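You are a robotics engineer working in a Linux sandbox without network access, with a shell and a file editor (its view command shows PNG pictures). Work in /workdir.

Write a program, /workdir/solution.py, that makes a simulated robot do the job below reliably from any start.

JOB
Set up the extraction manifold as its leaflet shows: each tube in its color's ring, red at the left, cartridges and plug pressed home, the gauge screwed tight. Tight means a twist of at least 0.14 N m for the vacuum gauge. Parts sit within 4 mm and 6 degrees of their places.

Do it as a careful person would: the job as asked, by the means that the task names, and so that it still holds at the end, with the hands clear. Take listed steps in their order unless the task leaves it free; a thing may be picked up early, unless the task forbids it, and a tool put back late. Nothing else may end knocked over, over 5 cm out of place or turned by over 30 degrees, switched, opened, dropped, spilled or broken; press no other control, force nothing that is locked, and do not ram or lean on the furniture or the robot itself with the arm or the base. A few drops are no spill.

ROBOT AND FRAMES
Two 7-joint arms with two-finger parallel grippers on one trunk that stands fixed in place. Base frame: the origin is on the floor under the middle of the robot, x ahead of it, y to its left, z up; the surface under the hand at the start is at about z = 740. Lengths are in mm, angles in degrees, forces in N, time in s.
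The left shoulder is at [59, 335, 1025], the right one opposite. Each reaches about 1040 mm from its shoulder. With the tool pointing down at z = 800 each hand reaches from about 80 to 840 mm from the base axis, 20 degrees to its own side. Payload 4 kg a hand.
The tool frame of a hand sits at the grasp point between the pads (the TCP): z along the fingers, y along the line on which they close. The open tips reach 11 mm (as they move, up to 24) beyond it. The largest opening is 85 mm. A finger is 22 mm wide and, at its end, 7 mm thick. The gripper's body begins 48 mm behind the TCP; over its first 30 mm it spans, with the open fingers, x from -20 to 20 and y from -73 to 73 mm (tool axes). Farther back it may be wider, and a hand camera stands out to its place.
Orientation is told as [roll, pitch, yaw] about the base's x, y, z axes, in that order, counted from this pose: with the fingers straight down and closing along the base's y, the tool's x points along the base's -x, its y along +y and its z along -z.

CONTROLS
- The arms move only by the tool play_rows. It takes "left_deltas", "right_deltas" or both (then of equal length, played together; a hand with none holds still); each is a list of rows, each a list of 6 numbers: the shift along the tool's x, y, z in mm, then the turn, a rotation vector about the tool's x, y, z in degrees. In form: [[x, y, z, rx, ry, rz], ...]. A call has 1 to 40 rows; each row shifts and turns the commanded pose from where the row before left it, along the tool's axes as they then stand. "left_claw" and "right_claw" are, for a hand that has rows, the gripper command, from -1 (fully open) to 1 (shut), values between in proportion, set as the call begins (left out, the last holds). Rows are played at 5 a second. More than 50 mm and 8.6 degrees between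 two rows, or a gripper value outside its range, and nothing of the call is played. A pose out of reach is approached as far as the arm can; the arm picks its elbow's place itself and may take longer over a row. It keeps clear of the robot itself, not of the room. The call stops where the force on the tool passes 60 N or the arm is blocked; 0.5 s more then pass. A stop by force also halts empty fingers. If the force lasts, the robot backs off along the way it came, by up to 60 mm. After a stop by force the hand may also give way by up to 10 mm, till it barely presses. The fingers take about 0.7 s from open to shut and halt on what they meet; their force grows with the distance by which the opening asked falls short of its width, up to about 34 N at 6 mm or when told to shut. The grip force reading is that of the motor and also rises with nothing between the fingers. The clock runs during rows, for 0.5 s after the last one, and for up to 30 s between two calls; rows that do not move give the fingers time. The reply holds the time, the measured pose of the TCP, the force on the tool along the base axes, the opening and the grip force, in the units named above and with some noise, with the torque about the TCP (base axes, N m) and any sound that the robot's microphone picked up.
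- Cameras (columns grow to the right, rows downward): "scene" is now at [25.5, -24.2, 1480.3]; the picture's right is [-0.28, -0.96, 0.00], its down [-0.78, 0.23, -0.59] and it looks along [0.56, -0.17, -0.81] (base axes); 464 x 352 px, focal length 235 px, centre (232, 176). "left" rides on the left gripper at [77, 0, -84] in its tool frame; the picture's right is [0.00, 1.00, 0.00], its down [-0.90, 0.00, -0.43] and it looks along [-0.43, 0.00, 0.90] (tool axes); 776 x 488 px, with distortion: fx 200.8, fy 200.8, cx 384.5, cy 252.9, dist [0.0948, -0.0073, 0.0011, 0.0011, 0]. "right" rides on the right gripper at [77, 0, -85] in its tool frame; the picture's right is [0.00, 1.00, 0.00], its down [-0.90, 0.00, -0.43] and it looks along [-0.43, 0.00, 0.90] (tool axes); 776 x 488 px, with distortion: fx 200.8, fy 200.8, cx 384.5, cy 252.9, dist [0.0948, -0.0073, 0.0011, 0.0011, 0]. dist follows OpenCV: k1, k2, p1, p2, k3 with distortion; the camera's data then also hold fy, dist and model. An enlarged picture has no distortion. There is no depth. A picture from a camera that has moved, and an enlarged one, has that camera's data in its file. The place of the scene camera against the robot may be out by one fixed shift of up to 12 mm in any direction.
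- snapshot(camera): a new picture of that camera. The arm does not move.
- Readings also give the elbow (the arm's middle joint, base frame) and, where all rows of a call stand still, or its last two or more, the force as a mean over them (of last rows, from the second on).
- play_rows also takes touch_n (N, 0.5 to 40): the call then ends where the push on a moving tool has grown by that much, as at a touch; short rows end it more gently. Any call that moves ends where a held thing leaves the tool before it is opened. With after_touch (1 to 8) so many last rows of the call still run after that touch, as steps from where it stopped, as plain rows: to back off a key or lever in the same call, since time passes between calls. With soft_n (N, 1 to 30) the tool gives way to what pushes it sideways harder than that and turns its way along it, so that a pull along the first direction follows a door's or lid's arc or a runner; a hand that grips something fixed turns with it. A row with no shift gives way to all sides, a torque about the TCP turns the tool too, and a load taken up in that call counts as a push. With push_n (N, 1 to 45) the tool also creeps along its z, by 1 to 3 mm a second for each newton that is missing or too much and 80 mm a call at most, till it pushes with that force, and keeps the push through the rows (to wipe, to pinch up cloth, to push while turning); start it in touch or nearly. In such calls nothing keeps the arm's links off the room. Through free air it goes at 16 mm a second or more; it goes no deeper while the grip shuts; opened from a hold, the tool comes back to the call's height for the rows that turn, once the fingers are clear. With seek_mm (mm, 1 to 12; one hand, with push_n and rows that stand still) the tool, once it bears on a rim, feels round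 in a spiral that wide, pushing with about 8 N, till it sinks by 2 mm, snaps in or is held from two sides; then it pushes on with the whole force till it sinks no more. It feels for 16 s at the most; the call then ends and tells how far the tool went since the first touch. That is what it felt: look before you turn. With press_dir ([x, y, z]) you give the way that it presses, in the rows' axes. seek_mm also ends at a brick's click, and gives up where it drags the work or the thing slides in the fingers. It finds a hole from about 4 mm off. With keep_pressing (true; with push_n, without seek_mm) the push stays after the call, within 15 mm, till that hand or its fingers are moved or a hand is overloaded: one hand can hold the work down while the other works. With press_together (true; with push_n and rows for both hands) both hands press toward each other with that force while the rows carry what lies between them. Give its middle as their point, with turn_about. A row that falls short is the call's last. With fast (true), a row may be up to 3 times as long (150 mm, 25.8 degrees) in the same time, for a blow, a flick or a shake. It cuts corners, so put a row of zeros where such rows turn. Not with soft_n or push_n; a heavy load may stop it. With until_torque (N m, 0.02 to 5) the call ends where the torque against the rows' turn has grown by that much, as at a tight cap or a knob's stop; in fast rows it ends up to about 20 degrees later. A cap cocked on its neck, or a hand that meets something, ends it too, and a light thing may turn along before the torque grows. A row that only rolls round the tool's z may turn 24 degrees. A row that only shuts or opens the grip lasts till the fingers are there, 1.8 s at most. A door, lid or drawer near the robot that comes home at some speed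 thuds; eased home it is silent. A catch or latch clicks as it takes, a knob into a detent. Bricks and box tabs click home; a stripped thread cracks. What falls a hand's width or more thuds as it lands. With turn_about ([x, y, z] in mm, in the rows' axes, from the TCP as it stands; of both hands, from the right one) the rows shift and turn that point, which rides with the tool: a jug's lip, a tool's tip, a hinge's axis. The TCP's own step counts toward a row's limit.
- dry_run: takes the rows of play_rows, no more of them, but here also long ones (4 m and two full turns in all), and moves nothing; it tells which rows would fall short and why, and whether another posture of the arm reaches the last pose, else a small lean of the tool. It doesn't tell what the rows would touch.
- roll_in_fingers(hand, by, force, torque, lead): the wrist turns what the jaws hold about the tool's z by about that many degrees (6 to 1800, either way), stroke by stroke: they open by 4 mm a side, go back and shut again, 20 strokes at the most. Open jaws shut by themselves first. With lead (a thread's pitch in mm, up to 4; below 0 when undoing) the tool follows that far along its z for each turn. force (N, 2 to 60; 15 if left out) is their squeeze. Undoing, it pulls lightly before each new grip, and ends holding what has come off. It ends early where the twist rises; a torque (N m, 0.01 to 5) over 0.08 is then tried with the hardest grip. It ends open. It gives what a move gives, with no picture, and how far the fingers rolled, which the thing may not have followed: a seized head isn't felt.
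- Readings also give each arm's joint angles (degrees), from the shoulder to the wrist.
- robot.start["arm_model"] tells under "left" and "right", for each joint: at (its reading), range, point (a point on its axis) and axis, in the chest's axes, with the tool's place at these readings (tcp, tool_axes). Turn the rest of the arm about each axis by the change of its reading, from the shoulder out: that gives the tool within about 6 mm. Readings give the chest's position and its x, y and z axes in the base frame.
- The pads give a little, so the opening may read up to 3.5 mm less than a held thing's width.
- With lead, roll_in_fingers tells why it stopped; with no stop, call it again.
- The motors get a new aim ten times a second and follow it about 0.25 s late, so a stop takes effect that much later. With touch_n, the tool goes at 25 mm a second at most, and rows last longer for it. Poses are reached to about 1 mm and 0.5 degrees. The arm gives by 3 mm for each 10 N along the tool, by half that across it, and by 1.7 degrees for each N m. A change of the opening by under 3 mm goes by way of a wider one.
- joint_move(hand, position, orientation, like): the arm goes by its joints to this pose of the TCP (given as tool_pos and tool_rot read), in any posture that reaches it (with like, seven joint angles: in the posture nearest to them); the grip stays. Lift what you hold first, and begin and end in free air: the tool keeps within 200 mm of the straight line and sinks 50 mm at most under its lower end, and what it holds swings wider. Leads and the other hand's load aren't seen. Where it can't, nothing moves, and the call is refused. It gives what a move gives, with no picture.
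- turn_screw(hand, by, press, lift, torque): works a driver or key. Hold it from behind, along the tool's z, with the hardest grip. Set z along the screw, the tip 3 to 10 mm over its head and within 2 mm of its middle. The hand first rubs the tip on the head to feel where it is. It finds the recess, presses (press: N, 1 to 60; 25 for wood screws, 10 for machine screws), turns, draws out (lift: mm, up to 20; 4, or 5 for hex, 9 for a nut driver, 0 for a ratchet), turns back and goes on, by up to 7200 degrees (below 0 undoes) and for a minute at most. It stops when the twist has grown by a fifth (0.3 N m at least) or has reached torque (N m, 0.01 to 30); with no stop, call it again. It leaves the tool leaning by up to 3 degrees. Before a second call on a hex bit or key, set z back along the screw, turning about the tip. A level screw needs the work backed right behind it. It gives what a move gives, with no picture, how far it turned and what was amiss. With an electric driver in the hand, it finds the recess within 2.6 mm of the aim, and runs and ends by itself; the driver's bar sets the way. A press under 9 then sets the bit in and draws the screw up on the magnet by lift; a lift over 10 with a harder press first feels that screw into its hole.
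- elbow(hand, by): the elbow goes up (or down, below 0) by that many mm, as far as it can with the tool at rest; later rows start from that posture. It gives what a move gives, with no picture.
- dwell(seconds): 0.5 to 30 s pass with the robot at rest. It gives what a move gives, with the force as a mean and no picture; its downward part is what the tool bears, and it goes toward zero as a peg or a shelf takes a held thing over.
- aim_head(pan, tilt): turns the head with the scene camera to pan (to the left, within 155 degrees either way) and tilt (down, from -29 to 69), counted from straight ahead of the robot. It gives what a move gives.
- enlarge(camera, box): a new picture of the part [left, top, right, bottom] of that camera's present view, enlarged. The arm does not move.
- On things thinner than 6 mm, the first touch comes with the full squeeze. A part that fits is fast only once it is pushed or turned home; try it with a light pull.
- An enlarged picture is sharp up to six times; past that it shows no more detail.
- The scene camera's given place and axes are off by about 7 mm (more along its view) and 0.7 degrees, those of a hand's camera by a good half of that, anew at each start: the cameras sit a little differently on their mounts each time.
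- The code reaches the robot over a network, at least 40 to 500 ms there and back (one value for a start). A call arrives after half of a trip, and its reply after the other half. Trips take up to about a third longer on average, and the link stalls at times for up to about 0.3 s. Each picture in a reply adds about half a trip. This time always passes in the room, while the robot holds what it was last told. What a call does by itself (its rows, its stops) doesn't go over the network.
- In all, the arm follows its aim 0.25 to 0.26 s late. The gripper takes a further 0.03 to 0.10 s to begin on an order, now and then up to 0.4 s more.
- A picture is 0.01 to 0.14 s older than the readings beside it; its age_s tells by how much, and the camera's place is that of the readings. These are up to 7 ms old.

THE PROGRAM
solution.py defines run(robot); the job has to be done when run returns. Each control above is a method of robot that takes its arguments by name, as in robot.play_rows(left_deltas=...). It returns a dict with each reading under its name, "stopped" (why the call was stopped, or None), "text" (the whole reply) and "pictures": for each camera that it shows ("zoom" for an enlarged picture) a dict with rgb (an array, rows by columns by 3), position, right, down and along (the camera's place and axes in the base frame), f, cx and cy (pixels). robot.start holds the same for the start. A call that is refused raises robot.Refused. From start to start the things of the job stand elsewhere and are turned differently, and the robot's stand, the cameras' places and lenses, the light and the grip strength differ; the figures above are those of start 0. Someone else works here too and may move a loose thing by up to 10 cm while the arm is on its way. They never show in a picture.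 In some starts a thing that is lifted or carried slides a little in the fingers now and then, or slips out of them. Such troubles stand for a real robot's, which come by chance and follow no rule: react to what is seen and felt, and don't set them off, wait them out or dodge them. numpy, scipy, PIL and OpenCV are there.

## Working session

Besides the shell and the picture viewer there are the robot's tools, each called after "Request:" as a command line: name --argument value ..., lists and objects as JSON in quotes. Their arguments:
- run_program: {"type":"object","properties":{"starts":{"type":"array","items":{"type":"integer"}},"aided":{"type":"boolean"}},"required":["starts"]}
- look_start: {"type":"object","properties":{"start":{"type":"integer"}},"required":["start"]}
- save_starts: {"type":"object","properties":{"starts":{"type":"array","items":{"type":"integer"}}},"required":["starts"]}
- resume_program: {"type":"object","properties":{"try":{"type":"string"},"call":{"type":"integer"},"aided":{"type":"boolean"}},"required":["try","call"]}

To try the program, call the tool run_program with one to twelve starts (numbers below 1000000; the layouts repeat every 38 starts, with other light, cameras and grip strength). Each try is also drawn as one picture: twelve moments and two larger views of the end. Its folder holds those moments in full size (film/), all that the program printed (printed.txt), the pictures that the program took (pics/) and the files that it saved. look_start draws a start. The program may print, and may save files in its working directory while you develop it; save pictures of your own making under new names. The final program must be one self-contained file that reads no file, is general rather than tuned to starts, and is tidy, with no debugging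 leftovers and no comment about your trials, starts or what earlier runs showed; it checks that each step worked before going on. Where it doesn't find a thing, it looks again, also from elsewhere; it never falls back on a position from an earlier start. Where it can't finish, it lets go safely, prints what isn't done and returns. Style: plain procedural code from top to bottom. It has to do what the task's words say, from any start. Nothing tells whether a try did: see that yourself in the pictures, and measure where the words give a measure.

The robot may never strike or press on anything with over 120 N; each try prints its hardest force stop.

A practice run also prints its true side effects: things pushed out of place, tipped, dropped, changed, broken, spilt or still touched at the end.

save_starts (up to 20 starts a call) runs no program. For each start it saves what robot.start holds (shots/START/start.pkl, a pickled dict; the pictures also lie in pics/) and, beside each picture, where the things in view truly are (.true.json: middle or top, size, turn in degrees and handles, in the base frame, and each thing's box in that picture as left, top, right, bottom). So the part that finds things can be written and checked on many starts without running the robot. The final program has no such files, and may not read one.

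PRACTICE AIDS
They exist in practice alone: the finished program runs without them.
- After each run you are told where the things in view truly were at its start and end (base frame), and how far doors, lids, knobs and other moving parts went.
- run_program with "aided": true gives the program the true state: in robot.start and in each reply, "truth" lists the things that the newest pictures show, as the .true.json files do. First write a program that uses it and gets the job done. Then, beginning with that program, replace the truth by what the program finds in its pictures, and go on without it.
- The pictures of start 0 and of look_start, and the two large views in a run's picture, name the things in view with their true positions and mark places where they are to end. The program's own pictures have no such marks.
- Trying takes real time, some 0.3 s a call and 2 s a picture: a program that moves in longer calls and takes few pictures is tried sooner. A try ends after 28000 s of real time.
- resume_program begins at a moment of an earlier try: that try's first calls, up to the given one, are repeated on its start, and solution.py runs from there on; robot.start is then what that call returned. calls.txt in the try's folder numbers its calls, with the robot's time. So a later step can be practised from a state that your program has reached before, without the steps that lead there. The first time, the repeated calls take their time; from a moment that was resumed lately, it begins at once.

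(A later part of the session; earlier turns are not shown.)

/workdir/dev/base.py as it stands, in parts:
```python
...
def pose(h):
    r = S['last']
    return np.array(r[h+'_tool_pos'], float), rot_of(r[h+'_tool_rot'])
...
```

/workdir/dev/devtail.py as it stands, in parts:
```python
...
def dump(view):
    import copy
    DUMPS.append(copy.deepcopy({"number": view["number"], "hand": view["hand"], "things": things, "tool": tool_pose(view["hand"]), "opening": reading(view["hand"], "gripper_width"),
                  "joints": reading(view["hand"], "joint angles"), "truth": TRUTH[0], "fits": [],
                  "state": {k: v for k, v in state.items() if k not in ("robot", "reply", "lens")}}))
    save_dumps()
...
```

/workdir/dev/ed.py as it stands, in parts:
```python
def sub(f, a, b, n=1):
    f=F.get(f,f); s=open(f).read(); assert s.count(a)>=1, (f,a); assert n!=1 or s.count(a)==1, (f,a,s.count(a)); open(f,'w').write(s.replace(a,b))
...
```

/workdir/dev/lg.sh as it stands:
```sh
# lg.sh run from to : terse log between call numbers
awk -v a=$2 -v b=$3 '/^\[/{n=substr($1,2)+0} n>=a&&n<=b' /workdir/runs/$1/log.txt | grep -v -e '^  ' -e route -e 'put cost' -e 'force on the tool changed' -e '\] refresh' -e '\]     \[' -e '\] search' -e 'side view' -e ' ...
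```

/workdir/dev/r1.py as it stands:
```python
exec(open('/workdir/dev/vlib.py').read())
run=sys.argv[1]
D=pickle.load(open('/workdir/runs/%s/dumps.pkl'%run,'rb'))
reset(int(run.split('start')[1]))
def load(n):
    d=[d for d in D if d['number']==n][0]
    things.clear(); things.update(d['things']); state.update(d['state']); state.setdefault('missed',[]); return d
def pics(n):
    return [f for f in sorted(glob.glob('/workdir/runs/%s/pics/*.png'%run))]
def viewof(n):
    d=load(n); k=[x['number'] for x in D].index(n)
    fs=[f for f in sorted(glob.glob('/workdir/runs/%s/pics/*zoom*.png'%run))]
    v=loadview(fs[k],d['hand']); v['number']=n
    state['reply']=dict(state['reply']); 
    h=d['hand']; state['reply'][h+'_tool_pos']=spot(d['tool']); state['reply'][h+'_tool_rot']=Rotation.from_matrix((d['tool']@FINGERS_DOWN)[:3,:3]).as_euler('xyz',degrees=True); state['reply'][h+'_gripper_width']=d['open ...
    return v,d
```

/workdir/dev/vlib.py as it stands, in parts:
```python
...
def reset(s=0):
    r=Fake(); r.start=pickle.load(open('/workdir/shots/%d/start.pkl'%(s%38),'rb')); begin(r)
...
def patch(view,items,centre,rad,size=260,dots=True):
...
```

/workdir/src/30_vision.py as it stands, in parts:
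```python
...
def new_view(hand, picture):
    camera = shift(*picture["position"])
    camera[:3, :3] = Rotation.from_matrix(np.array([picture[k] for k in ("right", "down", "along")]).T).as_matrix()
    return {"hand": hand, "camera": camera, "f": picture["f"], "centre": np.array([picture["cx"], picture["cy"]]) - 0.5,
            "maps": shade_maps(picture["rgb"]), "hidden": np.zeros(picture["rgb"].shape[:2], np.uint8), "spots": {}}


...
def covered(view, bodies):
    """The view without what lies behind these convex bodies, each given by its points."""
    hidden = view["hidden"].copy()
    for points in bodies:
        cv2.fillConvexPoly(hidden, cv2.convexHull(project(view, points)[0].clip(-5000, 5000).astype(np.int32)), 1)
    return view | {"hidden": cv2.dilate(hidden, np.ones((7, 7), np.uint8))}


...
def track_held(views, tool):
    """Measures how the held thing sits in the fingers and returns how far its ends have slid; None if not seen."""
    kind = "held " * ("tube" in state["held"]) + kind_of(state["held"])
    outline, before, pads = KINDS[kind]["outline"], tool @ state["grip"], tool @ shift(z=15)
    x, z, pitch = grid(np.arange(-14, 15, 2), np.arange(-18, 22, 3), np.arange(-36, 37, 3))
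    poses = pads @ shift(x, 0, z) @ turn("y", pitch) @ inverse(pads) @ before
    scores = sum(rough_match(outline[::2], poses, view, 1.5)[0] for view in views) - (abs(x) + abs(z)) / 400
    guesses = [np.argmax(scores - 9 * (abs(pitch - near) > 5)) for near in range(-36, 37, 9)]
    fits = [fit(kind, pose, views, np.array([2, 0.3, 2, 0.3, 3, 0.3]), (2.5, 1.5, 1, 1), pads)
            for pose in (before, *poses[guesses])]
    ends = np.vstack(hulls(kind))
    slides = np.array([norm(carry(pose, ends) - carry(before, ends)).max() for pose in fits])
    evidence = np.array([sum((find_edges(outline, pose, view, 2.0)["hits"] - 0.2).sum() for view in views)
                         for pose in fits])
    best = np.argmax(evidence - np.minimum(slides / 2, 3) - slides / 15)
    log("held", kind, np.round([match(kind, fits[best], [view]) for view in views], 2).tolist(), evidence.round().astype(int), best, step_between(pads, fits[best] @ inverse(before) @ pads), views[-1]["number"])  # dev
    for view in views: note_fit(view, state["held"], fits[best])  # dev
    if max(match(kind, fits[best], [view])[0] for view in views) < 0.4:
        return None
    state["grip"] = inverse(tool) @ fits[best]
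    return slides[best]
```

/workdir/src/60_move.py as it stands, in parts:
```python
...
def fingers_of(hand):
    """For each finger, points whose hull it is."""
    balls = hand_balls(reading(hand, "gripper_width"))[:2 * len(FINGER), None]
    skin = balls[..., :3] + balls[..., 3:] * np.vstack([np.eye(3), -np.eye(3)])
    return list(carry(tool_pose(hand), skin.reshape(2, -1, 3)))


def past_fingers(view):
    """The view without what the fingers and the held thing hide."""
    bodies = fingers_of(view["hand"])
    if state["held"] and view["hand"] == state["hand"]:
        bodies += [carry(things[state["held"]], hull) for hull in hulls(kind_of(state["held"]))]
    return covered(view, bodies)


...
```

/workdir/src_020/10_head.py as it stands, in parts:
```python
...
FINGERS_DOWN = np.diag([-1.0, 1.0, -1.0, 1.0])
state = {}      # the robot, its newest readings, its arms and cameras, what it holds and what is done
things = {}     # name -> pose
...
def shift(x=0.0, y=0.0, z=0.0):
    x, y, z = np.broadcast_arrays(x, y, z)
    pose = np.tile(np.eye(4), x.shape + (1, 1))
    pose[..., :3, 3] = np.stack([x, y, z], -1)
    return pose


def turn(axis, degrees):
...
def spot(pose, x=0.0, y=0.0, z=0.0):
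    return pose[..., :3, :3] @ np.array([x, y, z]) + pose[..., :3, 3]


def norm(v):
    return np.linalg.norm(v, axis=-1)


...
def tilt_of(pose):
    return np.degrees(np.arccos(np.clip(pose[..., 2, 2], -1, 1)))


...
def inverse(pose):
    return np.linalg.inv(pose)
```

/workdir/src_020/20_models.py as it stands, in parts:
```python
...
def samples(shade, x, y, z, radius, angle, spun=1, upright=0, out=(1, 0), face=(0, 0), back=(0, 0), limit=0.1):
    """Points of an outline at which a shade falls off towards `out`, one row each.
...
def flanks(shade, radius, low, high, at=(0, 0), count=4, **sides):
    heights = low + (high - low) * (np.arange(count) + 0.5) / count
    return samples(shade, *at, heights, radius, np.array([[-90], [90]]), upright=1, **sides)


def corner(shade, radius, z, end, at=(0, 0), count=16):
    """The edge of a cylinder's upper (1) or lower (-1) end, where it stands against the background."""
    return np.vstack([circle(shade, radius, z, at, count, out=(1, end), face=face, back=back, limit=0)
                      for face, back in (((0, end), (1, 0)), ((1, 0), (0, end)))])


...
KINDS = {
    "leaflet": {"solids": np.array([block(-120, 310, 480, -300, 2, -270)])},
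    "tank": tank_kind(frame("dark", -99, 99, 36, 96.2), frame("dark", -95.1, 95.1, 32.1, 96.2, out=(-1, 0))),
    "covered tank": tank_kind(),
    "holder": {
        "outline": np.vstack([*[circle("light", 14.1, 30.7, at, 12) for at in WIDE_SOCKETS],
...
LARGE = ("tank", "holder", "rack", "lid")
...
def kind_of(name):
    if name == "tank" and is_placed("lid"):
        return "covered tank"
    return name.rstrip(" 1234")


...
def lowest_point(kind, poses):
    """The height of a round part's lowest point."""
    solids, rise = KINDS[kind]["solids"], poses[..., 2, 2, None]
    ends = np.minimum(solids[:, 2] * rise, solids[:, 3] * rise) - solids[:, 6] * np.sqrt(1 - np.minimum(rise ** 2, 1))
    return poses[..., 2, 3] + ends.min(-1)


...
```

View /tmp/m.png

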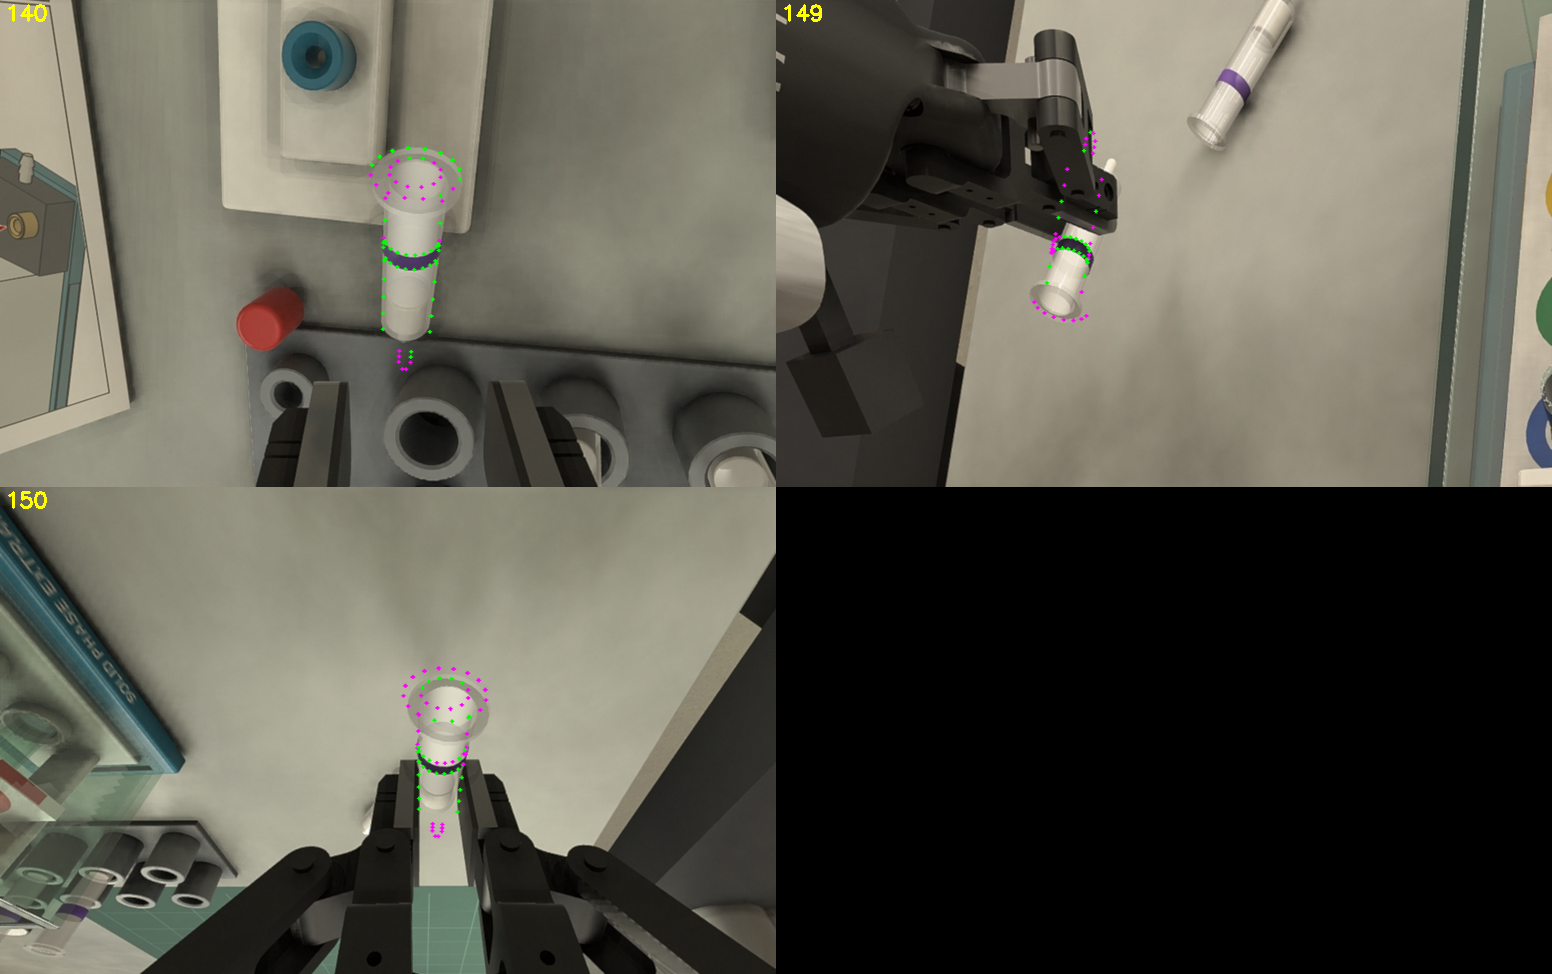

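```bash
cd /workdir; export OMP_NUM_THREADS=1 OPENBLAS_NUM_THREADS=1; cat > /tmp/a.py <<'E'
import sys; sys.argv=['','022_start53']
exec(open('/workdir/dev/r1.py').read())
for n in (140,149,150):
    v,d=viewof(n)
    t=d['truth']
    if isinstance(t,dict): t=sum([x if isinstance(x,list) else [] for x in t.values()],[])
    for x in t:
        if 'cartridge' in x['name']: print(n,{k:w for k,w in x.items() if k!='box'})
    for nm,p in d['fits']: print('  fit',nm,spot(p,z=37.5),tilt_of(p),p[:3,2], lowest_point('cartridge',p))
E
python /tmp/a.py; cat dev/p1.py; cat dev/ed.py
```

```text
140 {'name': 'extraction cartridge', 'centre': [406.0, 103.0, 749.0], 'size': [22.0, 22.0, 75.0], 'yaw': -27.0, 'tilt': 87, 'foot_top_z': [736.0, 762.0]}
140 {'name': 'extraction cartridge', 'centre': [613.0, 152.0, 782.0], 'size': [22.0, 22.0, 75.0], 'yaw': -90.0, 'tilt': 3, 'foot_top_z': [744.0, 821.0]}
140 {'name': 'extraction cartridge', 'centre': [657.0, 152.0, 782.0], 'size': [22.0, 22.0, 75.0], 'yaw': -90.0, 'tilt': 3, 'foot_top_z': [744.0, 821.0]}
140 {'name': 'extraction cartridge', 'centre': [706.0, 101.0, 768.0], 'size': [22.0, 22.0, 75.0], 'yaw': -23.0, 'tilt': 53, 'foot_top_z': [735.0, 802.0]}
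  fit cartridge 4 [706.1  103.84 769.3 ] 63.36566559138801 [-0.12 -0.89  0.45] 750.0033075194636
149 {'name': 'extraction cartridge', 'centre': [406.0, 103.0, 749.0], 'size': [22.0, 22.0, 75.0], 'yaw': -27.0, 'tilt': 87, 'foot_top_z': [736.0, 762.0]}
149 {'name': 'extraction cartridge', 'centre': [613.0, 152.0, 782.0], 'size': [22.0, 22.0, 75.0], 'yaw': -90.0, 'tilt': 3, 'foot_top_z': [744.0, 821.0]}
149 {'name': 'extraction cartridge', 'centre': [657.0, 152.0, 782.0], 'size': [22.0, 22.0, 75.0], 'yaw': -90.0, 'tilt': 3, 'foot_top_z': [744.0, 821.0]}
149 {'name': 'extraction cartridge', 'centre': [375.0, -8.0, 807.0], 'size': [22.0, 22.0, 75.0], 'yaw': -14.0, 'tilt': 75, 'foot_top_z': [783.0, 832.0]}
  fit cartridge 4 [374.73  -7.93 812.03] 88.40313969840308 [-0.   -1.    0.03] 802.0051479396869
150 {'name': 'extraction cartridge', 'centre': [406.0, 103.0, 749.0], 'size': [22.0, 22.0, 75.0], 'yaw': -27.0, 'tilt': 87, 'foot_top_z': [736.0, 762.0]}
150 {'name': 'extraction cartridge', 'centre': [613.0, 152.0, 782.0], 'size': [22.0, 22.0, 75.0], 'yaw': -90.0, 'tilt': 3, 'foot_top_z': [744.0, 821.0]}
150 {'name': 'extraction cartridge', 'centre': [657.0, 152.0, 782.0], 'size': [22.0, 22.0, 75.0], 'yaw': -90.0, 'tilt': 3, 'foot_top_z': [744.0, 821.0]}
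150 {'name': 'extraction cartridge', 'centre': [375.0, -8.0, 807.0], 'size': [22.0, 22.0, 75.0], 'yaw': -14.0, 'tilt': 75, 'foot_top_z': [783.0, 832.0]}
  fit cartridge 4 [374.73  -7.93 812.03] 88.40313969840308 [-0.   -1.    0.03] 802.0051479396869
exec(open('/workdir/dev/vlib.py').read())
import os
for s in map(int,sys.argv[1:]):
    reset(s); t=time.time(); f='data/world%d.pkl'%s
    if os.path.exists(f): things.update(pickle.load(open(f,'rb'))); miss=[]
    else:
        V=survey_views(s); calibrate(V); search_leaflet(V); miss=refresh(V); pickle.dump(things,open(f,'wb'))
    line='%d miss %s %.0fs:'%(s,miss,time.time()-t); t=time.time()
    for names in STEPS:
        for _ in names:
            todo=[n for n in names if not is_placed(n) and n in things]
            if not todo: continue
            plans=[plan_pick(n,free_seats(n),KINDS[kind_of(n)]['rise']) for n in todo]; p=min(plans,key=lambda p:p['cost'])
            if leaning_on(todo[0]): line+=" LEAN%.1f"%choose_pick(todo)["cost"]
            if p['cost']==np.inf:
                n=todo[0]; pl,on=waiting_places(n); p=plan_pick(n,pl,60,on); line+=' %s:INF(%.1f)'%(n[:3],p['cost']); things[n]=free_seats(n)[0]; state['placed'].append(n); continue
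            n=p['name']; state.update(held=n,hand=p['hand'],width=p['width'],grip=inverse(p['tool'])@things[n])
            seats=free_seats(n); k,j=plan_put(seats,KINDS[kind_of(n)]['rise']); a=state['grip'][:3,2]
            line+=' %s:%s%.1f/%d'%(n[:3],p['hand'][0],p['cost'],round(np.degrees(np.arctan2(a[0],-a[2]))))+('F' if p['width']==22 else '')
            things[n]=seats[k]; state['held']=None; state['placed'].append(n)
    try: h,tool,j,a=plan_strokes(); line+=' screw:%s%d/%.0f'%(h[0],a,180-tilt_of(tool))
    except Setback: line+=' NOSCREW'
    print(line,'%.0fs'%(time.time()-t),flush=True)
def sub(f, a, b, n=1):
    f=F.get(f,f); s=open(f).read(); assert s.count(a)>=1, (f,a); assert n!=1 or s.count(a)==1, (f,a,s.count(a)); open(f,'w').write(s.replace(a,b))
def between(f, start, end, new):
    f=F.get(f,f); s=open(f).read(); i=s.index(start); j=s.index(end,i) if end else len(s); open(f,'w').write(s[:i]+new+s[j:])
F={k:'/workdir/src/'+v for k,v in dict(H='10_head.py',M='20_models.py',V='30_vision.py',A='40_arm.py',P='50_plan.py',W='60_move.py',J='70_job.py').items()}
```

```bash
cd /workdir; export OMP_NUM_THREADS=1 OPENBLAS_NUM_THREADS=1; cat > dev/he.py <<'E'
# he.py RUN : errors of logged fits against the truth
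import sys,glob,pickle,numpy as np
exec(open('/workdir/dev/vlib.py').read())
TN={'cartridge':'cartridge','plug':'plug','gauge':'gauge'}
for r in sorted(glob.glob('/workdir/runs/%s_*'%sys.argv[1])):
    D=pickle.load(open(r+'/dumps.pkl','rb')); last=None
    for d in D:
        t=d['truth']
        if t is None: continue
        if isinstance(t,dict): t=sum([x if isinstance(x,list) else [] for x in t.values()],[])
        for nm,p in d['fits']:
            k=nm.rstrip(' 1234')
            if k not in TN: continue
            if last is not None and np.allclose(last,p): continue
            last=p
            c=spot(p,z=KINDS[k]['length']/2)
            cand=[x for x in t if TN[k] in x['name']]
            if not cand: continue
            x=min(cand,key=lambda x:norm(np.array(x['centre'])-c))
            e=c-x['centre']; et=tilt_of(p)-x['tilt']
            held=d['state']['held']==nm
            if norm(e)>3 or abs(et)>4: print(r[-7:],d['number'],nm,'HELD' if held else 'free',e.round(1),'tilt %.0f true %d'%(tilt_of(p),x['tilt']))
E
python dev/he.py 022
```

```text
start38 255 plug free [ 1.  -1.9  0.1] tilt 96 true 90
start38 277 plug free [ 0.1 -3.6  0. ] tilt 90 true 90
start38 288 plug HELD [ 0.5 -0.2  1.5] tilt 12 true 1
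start41 278 plug HELD [-0.7 -0.5  0.4] tilt 6 true 0
start41 290 plug HELD [-0.4  0.2  0.9] tilt 0 true 6
start44 286 plug HELD [ 0.3  1.2 -0.1] tilt 11 true 0
start44 301 plug HELD [-0.2  0.6  0. ] tilt 1 true 8
start50 166 cartridge 2 free [ 0.2 -3.3  0. ] tilt 4 true 3
start50 211 cartridge 3 HELD [ 0.9  1.5 -0.3] tilt 0 true 5
start50 222 cartridge 3 free [ 0.1 -3.  -0.6] tilt 0 true 4
start50 264 cartridge 1 HELD [0.7 0.8 0.2] tilt 9 true 0
start51 278 cartridge 1 free [-3.3 -3.5  0.3] tilt 0 true 3
start53 140 cartridge 4 free [0.1 2.8 1.3] tilt 63 true 53
start53 149 cartridge 4 HELD [-0.3  0.1  5. ] tilt 88 true 75
start55 212 cartridge 2 HELD [ 1.3 -0.8 -1. ] tilt 6 true 1
start67 221 cartridge 3 HELD [ 0.8 -2.5 -3.8] tilt 6 true 0
start67 226 cartridge 3 HELD [ 0.8 -3.5  0.3] tilt 4 true 6
start67 231 cartridge 3 HELD [ 1.2 -4.   0.1] tilt 0 true 2
start68 203 cartridge 2 free [-0.8 -4.6 -0.2] tilt 4 true 3
start68 310 plug HELD [ 1.3 -1.9  1.7] tilt 6 true 0
```

```bash
cd /workdir; export OMP_NUM_THREADS=1 OPENBLAS_NUM_THREADS=1; cat > dev/mkheld.py <<'E'
# collects the held-part cases of aided runs into data/held/*.pkl
import sys,os
exec(open('/workdir/dev/vlib.py').read())
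os.makedirs('data/held',exist_ok=True)
for r in sorted(sum([glob.glob('/workdir/runs/%s_*'%a) for a in sys.argv[1:]],[])):
    D=pickle.load(open(r+'/dumps.pkl','rb')); fs=sorted(glob.glob(r+'/pics/*zoom*.png'))
    if len(fs)!=len(D): print('skip',r,len(fs),len(D)); continue
    for k,d in enumerate(D):
        s=d['state']
        if not s['held'] or d['hand']!=s['hand'] or d['truth'] is None or s['held'] in LARGE: continue
        if not any(nm==s['held'] for nm,_ in d['fits']): continue
        ks=[k]+([k-1] if D[k-1]['number']==d['number']-1 and D[k-1]['hand']!=d['hand'] else [])
        t=d['truth']
        if isinstance(t,dict): t=sum([x if isinstance(x,list) else [] for x in t.values()],[])
        kind=s['held'].rstrip(' 1234'); L=KINDS[kind]['length']; before=d['tool']@s['grip']
        key={'cartridge':'cartridge','plug':'plug','gauge':'gauge'}.get(kind,kind.split()[0]+' coll')
        cand=[x for x in t if key in x['name']]
        if not cand: continue
        x=min(cand,key=lambda x:norm(np.array(x['centre'])-spot(before,z=L/2)))
        pics=[]
        for j in ks:
            p=json.load(open(fs[j][:-4]+'.json')); p['rgb']=np.array(Image.open(fs[j]).convert('RGB'))
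            pics.append((D[j]['hand'],p,D[j]['tool'],D[j]['opening']))
        pickle.dump({'state':s,'things':d['things'],'pics':pics,'truth':x,'old':[p for nm,p in d['fits'] if nm==s['held']][0]},open('data/held/%s_%d_%s.pkl'%(r.split('/')[-1].replace('start',''),d['number'],kind.split()[-1]),'wb'))
E
python dev/mkheld.py 022 021; ls data/held | sed 's/.*_//' | sort | uniq -c; du -sh data/held
cat > dev/hlib.py <<'E'
exec(open('/workdir/dev/vlib.py').read())
reset(0)
def set_reading(h,tool,opening):
    state['reply']=dict(state['reply']); state['reply'][h+'_tool_pos']=spot(tool); state['reply'][h+'_tool_rot']=Rotation.from_matrix((tool@FINGERS_DOWN)[:3,:3]).as_euler('xyz',degrees=True); state['reply'][h+'_gripper_width']=opening
def held_case(f):
    c=pickle.load(open(f,'rb')); things.clear(); things.update(c['things']); state.update(c['state']); V=[]
    for h,p,tool,o in c['pics']:
        set_reading(h,tool,o); v=new_view(h,p); v['rgb']=p['rgb']; v['number']=0; V.append(v)
    V[1:]=[covered(past_fingers(v),fingers_of(state['hand'])) for v in V[1:]]
    tool=c['pics'][0][2]; kind=kind_of(state['held']); L=KINDS[kind]['length']; before=tool@state['grip']
    c.update(V=V,tool=tool,kind=kind,L=L,before=before,hk="held "*("tube" in kind)+kind)
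    # true pose: about the tool's y, to the true tilt
    mid=shift(*spot(before,z=L/2))@np.r_[np.c_[tool[:3,:3],np.zeros(3)],[[0,0,0,1]]]
    ang=np.arange(-40,40,0.25); P=mid@turn('y',ang)@inverse(mid)@before; e=np.abs(tilt_of(P)-c['truth']['tilt'])
    loc=[i for i in range(1,len(ang)-1) if e[i]<=e[i-1] and e[i]<=e[i+1]] or [e.argmin()]
    c['cands']=[shift(*(np.array(c['truth']['centre'])-spot(P[i],z=L/2)))@P[i] for i in loc]
    return c
def errors(c,pose):
    """tip error (level), pitch error; against the nearer of the true candidates"""
    best=min(c['cands'],key=lambda p:norm(p[:3,2]-pose[:3,2])); 
    return spot(pose)-spot(best),np.degrees(np.arcsin(np.clip(np.cross(best[:3,2],pose[:3,2])@c['tool'][:3,1],-1,1))),best
E
cat > dev/hv.py <<'E'
exec(open('/workdir/dev/hlib.py').read())
rows=[]
for a in sys.argv[1:]:
    c=held_case(glob.glob('/workdir/data/held/*%s_*'%a)[0]); track_held(c['V'],c['tool']); pose=c['tool']@state['grip']; e,et,best=errors(c,pose); print(a,e,et)
    row=[]
    for v in (c['V']*2)[:2]:
        for p in (pose,None):
            im=patch(v,[(c['hk'],pose)] if p is not None else [],spot(best,z=c['L']/2),c['L']*0.45+16,size=330)
            row.append(im)
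    cv2.putText(row[0],a,(4,14),0,.5,(255,255,0),1); rows.append(np.hstack(row))
Image.fromarray(np.vstack(rows)).save('/tmp/m.png')
E
python dev/hv.py 38_289 41_279 44_287 68_311
```

```text
     67 cartridge.pkl
     17 gauge.pkl
     19 plug.pkl
     67 tube.pkl
370M	data/held
38_289 [ 1.51 -2.78  1.83] -10.8109685735406
41_279 [0.39 0.72 0.52] 6.337957013425603
44_287 [0.82 3.89 0.14] 11.030693202513355
68_311 [ 2.03 -3.11  1.82] -5.7749078450978315
```

View /tmp/m.png

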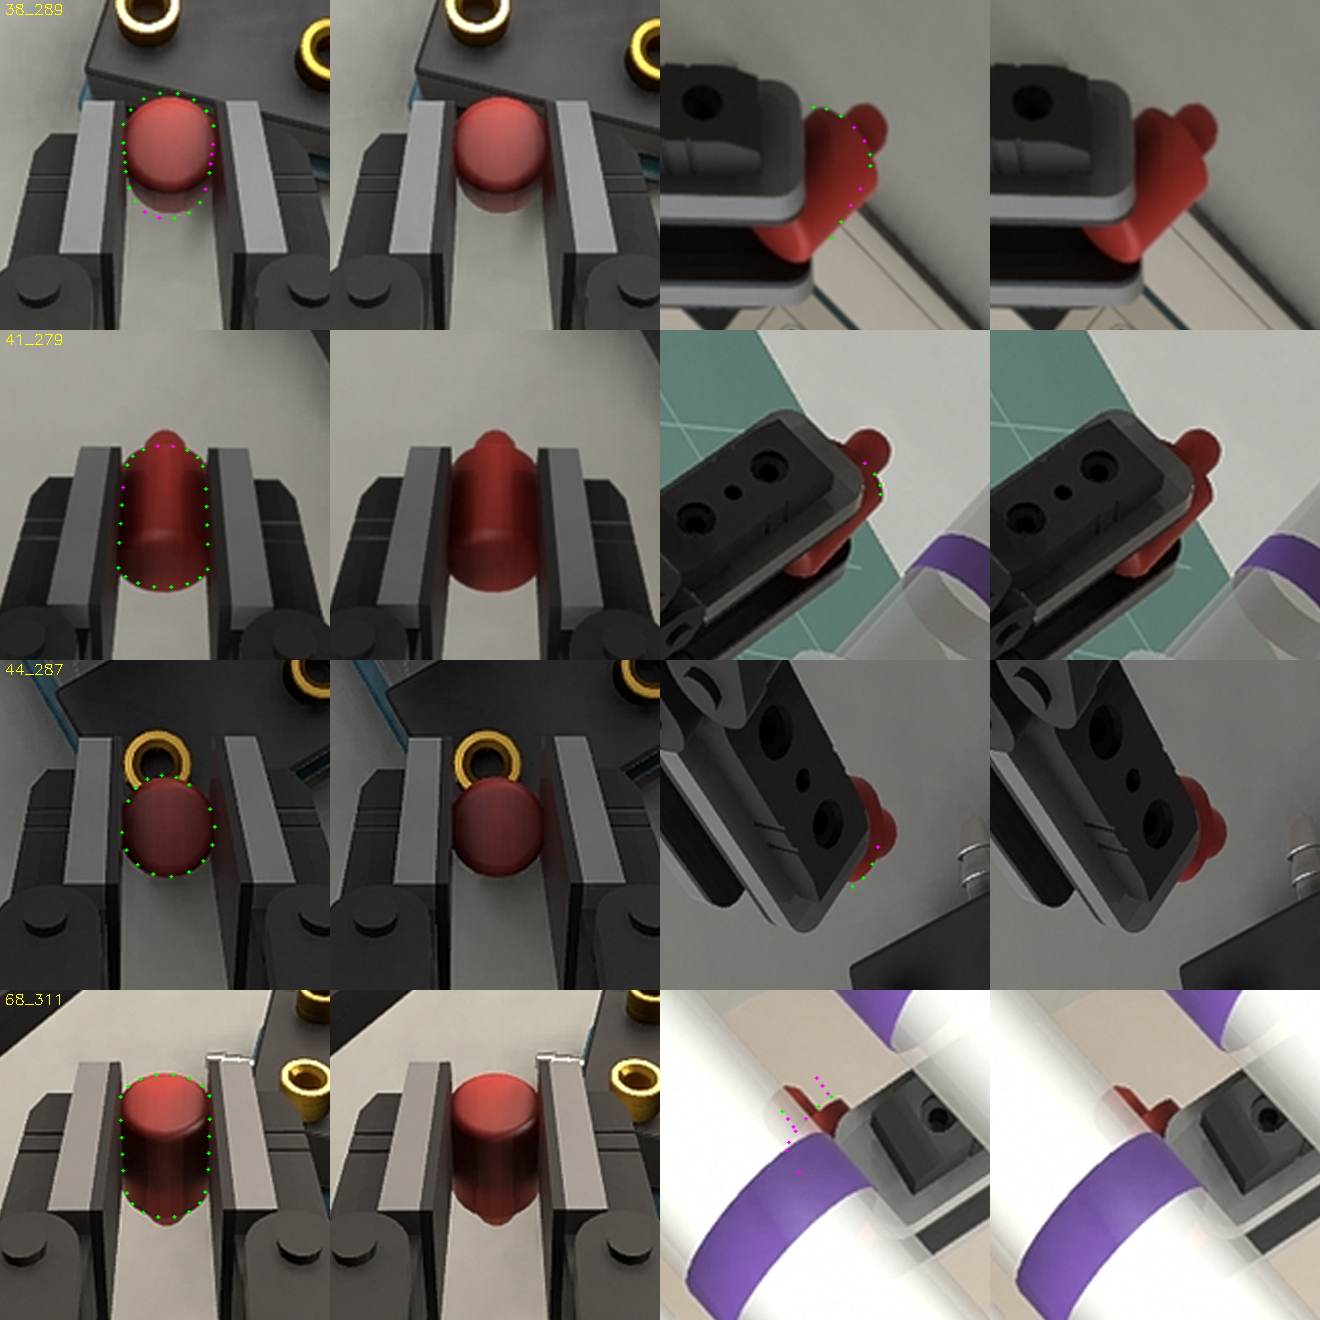

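```bash
cd /workdir; export OMP_NUM_THREADS=1 OPENBLAS_NUM_THREADS=1; python dev/hv.py 50_265 55_213 67_222 50_212; bash dev/lg.sh 022_start41 270 300 | grep -v -e grip -e 'at plug'; bash dev/lg.sh 022_start44 280 310 | grep -v -e grip -e 'at plug'
```

```text
50_265 [3.56 5.59 0.66] 8.52962916665535
55_213 [ 3.04 -3.48 -0.85] 4.861959072291253
67_222 [ 1.51 -6.32 -3.59] -5.984771957850102
50_212 [ 1.01  4.52 -0.43] 4.572383078331315
[279 637] held plug [[1.14, 1.0], [0.57, 0.17]] [16  7 13 13 16 16 17 14 11 10] 6 [-2.3 -0.2  0.4  0.   6.3  0. ] 278
[279 637] track tank [[1.09, 1.0], [0.86, 0.34]] [-0.4  0.4 -0.1] 278
[282 646] lowered 0.7 off [0.2 0.4] [0.1 0.1 2.3] True
[283 648] pressed -0.0 [0.8 2.5 9.9] False
[284 651] SETBACK the plug does not go in
[291 662] held plug [[1.22, 1.0], [0.19, 0.04]] [17 14 14 14 13  9  7 13 10  6] 0 [ 0.7 -0.1 -0.4  0.  -0.1  0. ] 290
[291 662] track tank [[0.98, 1.0], [0.86, 0.8]] [-0.1  0.1 -0.1] 290
[294 670] lowered 1.3 off [0.2 0.7] [0.1 1.3 0.7] True
[295 672]   ! ['heard: snap'] 
[295 672] pressed 0.0 [-3.5  5.8 12.2] False
[299 677] confirm plug 1.10 1.00 [-0.3 -0.   0.8  0.1  0.3 -0. ] 299
[299 677] PICK gauge left cost 1.9 w 40.0 tilt 20 part [817.3 163.4 740.1] pitch -20
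[287 696] held plug [[1.33, 1.0], [0.51, 0.17]] [12 11  9 13 14 14 14 14  9 10] 7 [-2.5  0.1  0.5 -0.  11.  -0. ] 286
[287 696] track tank [[0.93, 0.75], [1.0, 0.9]] [-0.1  0.6 -0. ] 286
[290 706] lowered 6.3 off [0.1 0.4] [ 1.1 -0.2  0.8] True
[291 710] pressed -0.7 [1.2 3.2 7.7] False
[292 713] SETBACK the plug does not go in
[302 730] held plug [[1.35, 1.0], [0.85, 0.33]] [15  9 13 14 16 16 16 11  8  8] 6 [ 0.4  0.3  0.  -0.1 -0.8 -0.1] 301
[302 730] track tank [[0.89, 0.78], [1.02, 0.83]] [ 0.5 -0.4 -0.1] 301
[305 739] lowered 5.6 off [0.6 0.7] [1.2 0.9 0.8] True
[306 743] pressed -0.7 [1.  1.6 6.2] False
[310 748] confirm plug 1.17 1.00 [-0.1 -0.6  0.3 -0.6  0.9 -0. ] 310
[310 748] PICK gauge right cost 3.1 w 40.0 tilt 40 part [747.6 203.9 739.8] pitch 40
```

View /tmp/m.png

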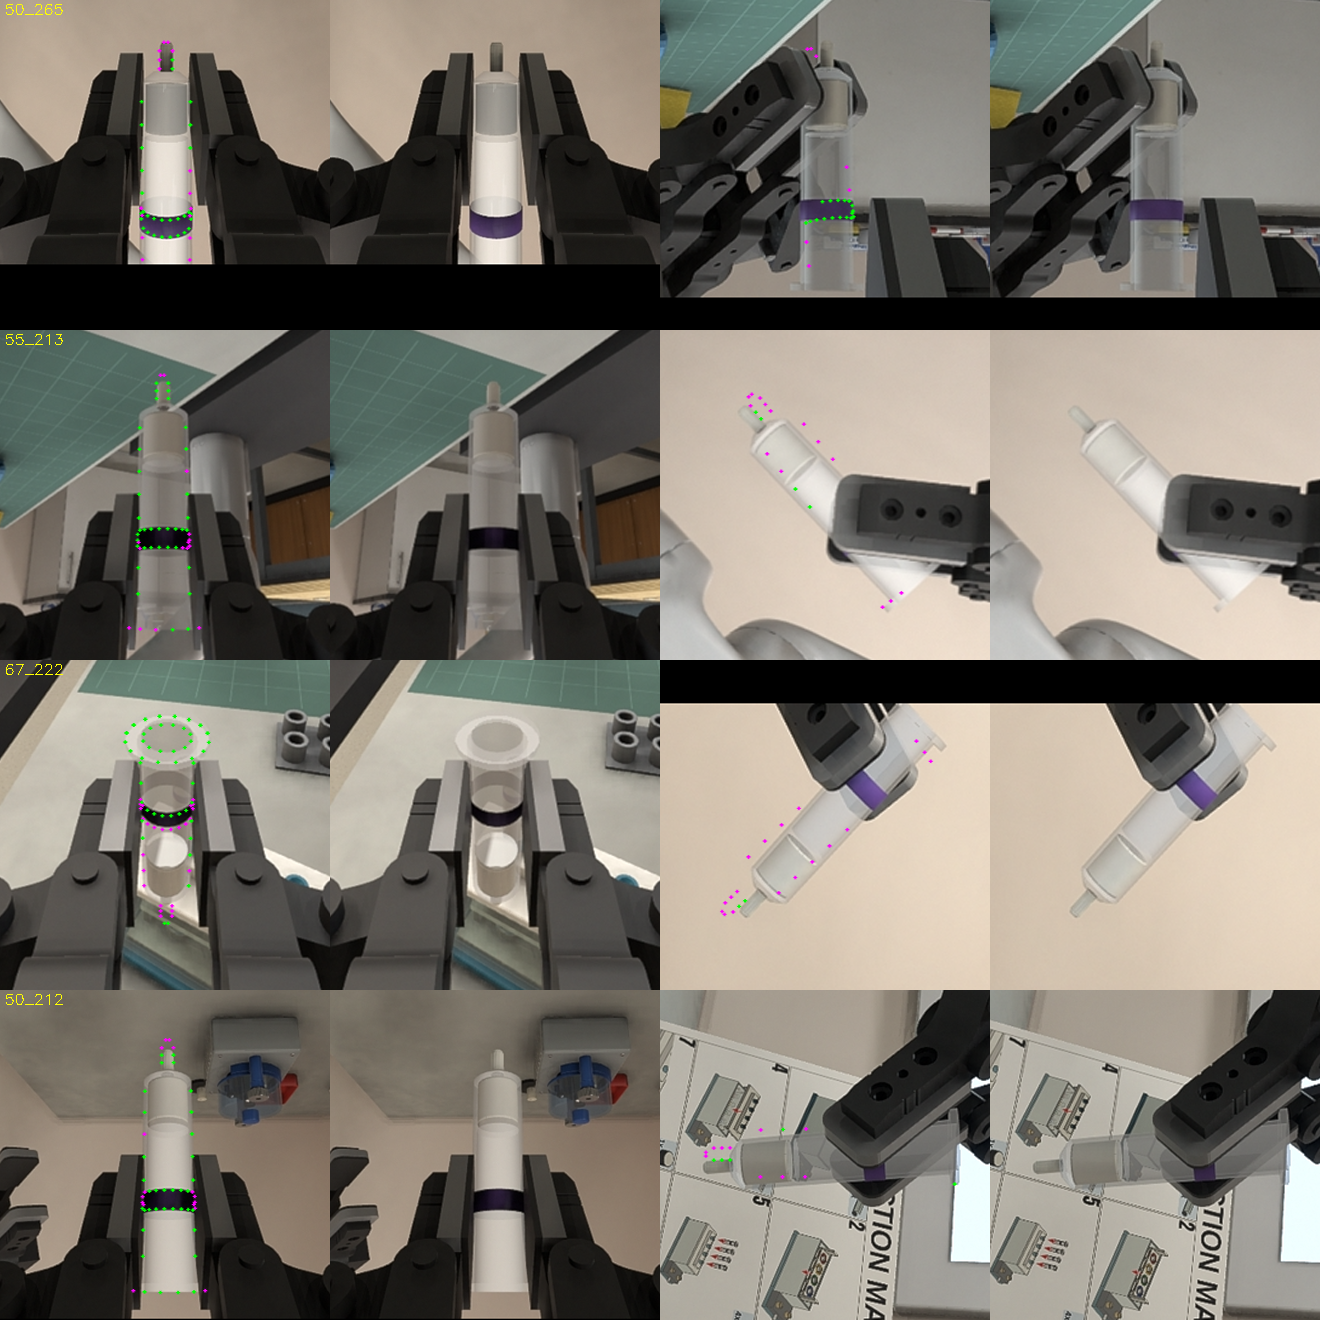

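```bash
cd /workdir; export OMP_NUM_THREADS=1 OPENBLAS_NUM_THREADS=1; cat > dev/ht.py <<'E'
# ht.py kind [patchfile] : accuracy of track_held
exec(open('/workdir/dev/hlib.py').read())
if len(sys.argv)>2: exec(open(sys.argv[2]).read())
R=[]; t=time.time()
for f in sorted(glob.glob('/workdir/data/held/*_%s.pkl'%sys.argv[1])):
    c=held_case(f); e0,et0,_=errors(c,c['before']); s=track_held(c['V'],c['tool']); e,et,_=errors(c,c['tool']@state['grip'])
    R.append((f.split('/')[-1][4:].rsplit('_',1)[0],norm(e[:2]),e[2],et,norm(e0[:2]),et0,s))
for r in sorted(R,key=lambda r:-r[1]-abs(r[3])/3)[:9]: print('%-8s tip %.1f z %.1f pitch %.1f | unfitted %.1f %.1f | slid'%r[:6],r[6] and round(r[6],1))
A=np.array([r[1:6] for r in R]); print(len(R),'rms tip %.2f z %.2f(mean %.2f) pitch %.2f; unfitted %.2f %.2f; >2.5: %d; %.0fs'%(np.sqrt((A[:,0]**2).mean()),A[:,1].std(),A[:,1].mean(),np.sqrt((A[:,2]**2).mean()),np.sqrt((A[:,3]**2).mean()),np.sqrt((A[:,4]**2).mean()),(A[:,0]>2.5).sum(),time.time()-t))
E
(python dev/ht.py cartridge > /tmp/o1 &  python dev/ht.py plug > /tmp/o2; python dev/ht.py gauge >> /tmp/o2; wait); cat /tmp/o1 /tmp/o2; python dev/ht.py tube
```

```text
50_265   tip 6.6 z 0.7 pitch 8.5 | unfitted 0.7 -0.0 | slid 7.3
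67_222   tip 6.5 z -3.6 pitch -6.0 | unfitted 0.5 0.0 | slid 7.4
55_213   tip 4.6 z -0.8 pitch 4.9 | unfitted 2.4 -1.0 | slid 6.9
50_212   tip 4.6 z -0.4 pitch 4.6 | unfitted 2.0 -5.0 | slid 0.8
67_232   tip 5.3 z 0.1 pitch -1.8 | unfitted 5.5 -2.0 | slid 0.8
67_227   tip 5.1 z 0.2 pitch -2.3 | unfitted 2.5 5.7 | slid 6.9
53_150   tip 1.3 z 13.7 pitch -13.4 | unfitted 3.0 -12.0 | slid 3.7
50_197   tip 4.3 z -0.5 pitch 3.7 | unfitted 2.7 -1.0 | slid 6.9
51_256   tip 3.6 z -0.2 pitch 3.1 | unfitted 1.1 -0.8 | slid 4.7
67 rms tip 2.07 z 1.89(mean -0.16) pitch 2.74; unfitted 1.57 2.44; >2.5: 8; 30s
44_287   tip 4.0 z 0.1 pitch 11.0 | unfitted 0.1 -0.0 | slid 4.7
38_289   tip 3.2 z 1.8 pitch -10.8 | unfitted 0.4 -1.0 | slid 6.0
68_311   tip 3.7 z 1.8 pitch -5.8 | unfitted 0.2 0.0 | slid 4.0
44_302   tip 2.4 z -0.1 pitch 7.2 | unfitted 2.5 8.0 | slid 0.5
41_291   tip 1.5 z 0.8 pitch -5.9 | unfitted 2.3 -5.7 | slid 0.9
45_269   tip 2.5 z -0.0 pitch -2.3 | unfitted 0.2 -1.0 | slid 3.1
41_279   tip 0.8 z 0.5 pitch 6.3 | unfitted 0.6 0.0 | slid 3.2
64_299   tip 2.2 z 1.3 pitch 1.0 | unfitted 1.4 0.3 | slid 1.9
38_265   tip 1.9 z 1.4 pitch -1.3 | unfitted 1.7 -5.0 | slid 1.6
19 rms tip 1.93 z 0.82(mean 0.64) pitch 4.71; unfitted 1.15 2.82; >2.5: 3; 6s
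17_362   tip 2.1 z 2.1 pitch -7.9 | unfitted 1.6 -3.0 | slid 2.9
44_328   tip 1.7 z -1.4 pitch 3.5 | unfitted 1.0 0.2 | slid 6.1
55_388   tip 1.3 z -0.5 pitch -3.9 | unfitted 1.0 1.8 | slid 3.8
64_347   tip 1.8 z -0.9 pitch 2.2 | unfitted 0.7 2.0 | slid 6.1
64_352   tip 1.4 z -0.4 pitch -2.8 | unfitted 1.5 3.0 | slid 1.1
48_325   tip 1.5 z 0.3 pitch 1.3 | unfitted 0.6 -0.0 | slid 1.3
44_337   tip 0.6 z -1.4 pitch 2.9 | unfitted 0.9 4.0 | slid 0.9
8_369    tip 0.8 z 1.0 pitch 1.6 | unfitted 0.5 0.3 | slid 1.6
55_343   tip 1.0 z 0.4 pitch -0.7 | unfitted 1.1 -2.3 | slid 2.1
17 rms tip 1.11 z 0.95(mean -0.08) pitch 2.69; unfitted 0.92 1.89; >2.5: 0; 7s
38_760   tip 186.4 z 90.0 pitch -4.8 | unfitted 182.9 -0.2 | slid 5.0
38_648   tip 84.6 z 86.0 pitch -1.1 | unfitted 84.4 -0.0 | slid 3.6
38_717   tip 45.9 z 116.3 pitch 11.8 | unfitted 44.2 -0.3 | slid 12.9
38_103   tip 1.4 z -0.6 pitch -2.2 | unfitted 1.6 -0.0 | slid 3.1
17_173   tip 1.5 z -0.3 pitch 1.1 | unfitted 0.5 -0.0 | slid 1.2
48_131   tip 1.7 z 0.1 pitch 0.6 | unfitted 3.3 1.7 | slid 2.9
8_125    tip 1.5 z 1.4 pitch -0.5 | unfitted 1.3 -0.0 | slid 1.4
17_127   tip 1.2 z 0.2 pitch -1.3 | unfitted 0.3 0.0 | slid 1.2
48_154   tip 1.3 z 0.1 pitch 0.9 | unfitted 0.8 -1.0 | slid 1.3
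67 rms tip 25.64 z 20.49(mean 3.78) pitch 1.69; unfitted 25.22 0.53; >2.5: 3; 33s
```

```bash
cd /workdir; export OMP_NUM_THREADS=1 OPENBLAS_NUM_THREADS=1; rm data/held/022_38_{760,648,717}_tube.pkl; python - <<'E'
exec(open('/workdir/dev/ed.py').read())
sub(V if False else 'V','kind = "held " * ("tube" in state["held"]) + kind_of(state["held"])','kind = "held " * (f"held {kind_of(state[\'held\'])}" in KINDS) + kind_of(state["held"])')
E
sed -i 's/hk="held "\*("tube" in kind)+kind/hk="held "*("held "+kind in KINDS)+kind/' dev/hlib.py
cat > /tmp/v1.py <<'E'
K=KINDS['cartridge']
def rim(shade,r): return np.vstack([flanks(shade,r,13,70,count=10),flanks(shade,1.9,1,8,count=4),corner(shade,1.3,0,-1,count=6),corner(shade,11,73.7,1,count=8)])
KINDS['held cartridge']=K|{'outline':np.vstack([K['outline'],rim('dark',7.7),rim('glass',7.6)])}
E
cat > /tmp/v2.py <<'E'
K=KINDS['plug']
KINDS['held plug']=K|{'outline':np.vstack([flanks("red", 7.4, 10, 25), corner("red", 7.5, 26.9, 1), corner("red", 7, 7.9, -1),
                              flanks("red", 3.8, 1, 6, count=3, face=(0, -1), limit=-0.6),samples("red",0,0,0,3.2,np.arange(-75,76,25),out=(1,-1),face=(0,-1),limit=-0.8)])}
E
(python dev/ht.py cartridge /tmp/v1.py > /tmp/o1 &  python dev/ht.py plug /tmp/v2.py > /tmp/o2; wait); cat /tmp/o1 /tmp/o2
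```

```text
44_243   tip 6.2 z 0.6 pitch 7.4 | unfitted 0.8 -0.0 | slid 5.5
53_150   tip 1.7 z 14.5 pitch -14.6 | unfitted 3.0 -12.0 | slid 4.2
50_175   tip 3.2 z -0.1 pitch 5.5 | unfitted 4.9 -3.7 | slid 8.1
68_190   tip 2.5 z -0.5 pitch 3.8 | unfitted 2.1 1.0 | slid 6.0
22_226   tip 0.6 z 0.8 pitch 5.6 | unfitted 0.1 6.7 | slid 2.1
67_227   tip 0.8 z 1.4 pitch 3.6 | unfitted 2.5 5.7 | slid 9.4
8_256    tip 1.2 z 0.4 pitch 2.2 | unfitted 0.4 -0.0 | slid 2.2
48_199   tip 1.6 z 0.2 pitch 0.7 | unfitted 3.7 -2.0 | slid 5.5
67_257   tip 1.5 z -0.8 pitch 0.5 | unfitted 0.2 -0.0 | slid 2.1
67 rms tip 1.22 z 1.98(mean -0.10) pitch 2.43; unfitted 1.57 2.44; >2.5: 3; 46s
68_311   tip 2.8 z 1.9 pitch -2.5 | unfitted 0.2 0.0 | slid 3.0
38_265   tip 1.9 z 1.4 pitch -1.6 | unfitted 1.7 -5.0 | slid 1.4
68_286   tip 1.8 z -1.3 pitch -0.4 | unfitted 0.8 -3.0 | slid 1.8
45_269   tip 0.9 z 0.2 pitch 2.8 | unfitted 0.2 -1.0 | slid 3.1
22_273   tip 1.2 z 1.1 pitch -1.7 | unfitted 1.7 -0.7 | slid 1.7
48_301   tip 1.4 z 1.8 pitch 0.4 | unfitted 0.6 -0.0 | slid 2.6
64_299   tip 1.0 z 0.8 pitch -0.7 | unfitted 1.4 0.3 | slid 1.3
67_282   tip 0.4 z 1.1 pitch -1.9 | unfitted 0.5 0.0 | slid 0.9
17_318   tip 0.9 z 1.4 pitch 0.2 | unfitted 0.4 -0.0 | slid 2.1
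19 rms tip 1.12 z 0.77(mean 0.74) pitch 1.34; unfitted 1.15 2.82; >2.5: 1; 6s
```

```bash
cd /workdir; export OMP_NUM_THREADS=1 OPENBLAS_NUM_THREADS=1; sed -i 's/^rows=\[\]/rows=[]; VERBOSE[0]=True\nimport os\nif os.environ.get("PATCH"): exec(open(os.environ["PATCH"]).read())/' dev/hv.py; PATCH=/tmp/v1.py python dev/hv.py 44_243 53_150 50_175 68_190
```

```text
held held cartridge [[0.9, 1.0], [0.7, 0.75]] [49 -2 16 16 20 51 53 41 21 18] 6 [-1.24  0.06  5.17  0.01  7.42 -0.07] 0
44_243 [-2.    5.92  0.65] 7.422006970233591
held held cartridge [[0.53, 1.0], [0.63, 0.48]] [16 10 12 15 23 22 10  6  0  5] 5 [ 0.83  0.08 -2.82  0.05 -2.64  0.16] 0
53_150 [-0.16  1.72 14.46] -14.64302323210555
held held cartridge [[0.94, 1.0], [0.54, 0.44]] [35 14 14 24 28 34 43 22 27 22] 6 [-0.65  0.23 -0.36 -0.01  9.27 -0.01] 0
50_175 [ 1.36  2.87 -0.12] 5.517853884284275
held held cartridge [[0.88, 1.0], [0.68, 0.44]] [35  2 11 27 26 44 39 24 22 10] 5 [ 1.03  0.41 -1.13 -0.22  4.81  0.2 ] 0
68_190 [ 1.    2.31 -0.48] 3.810246603331774
```

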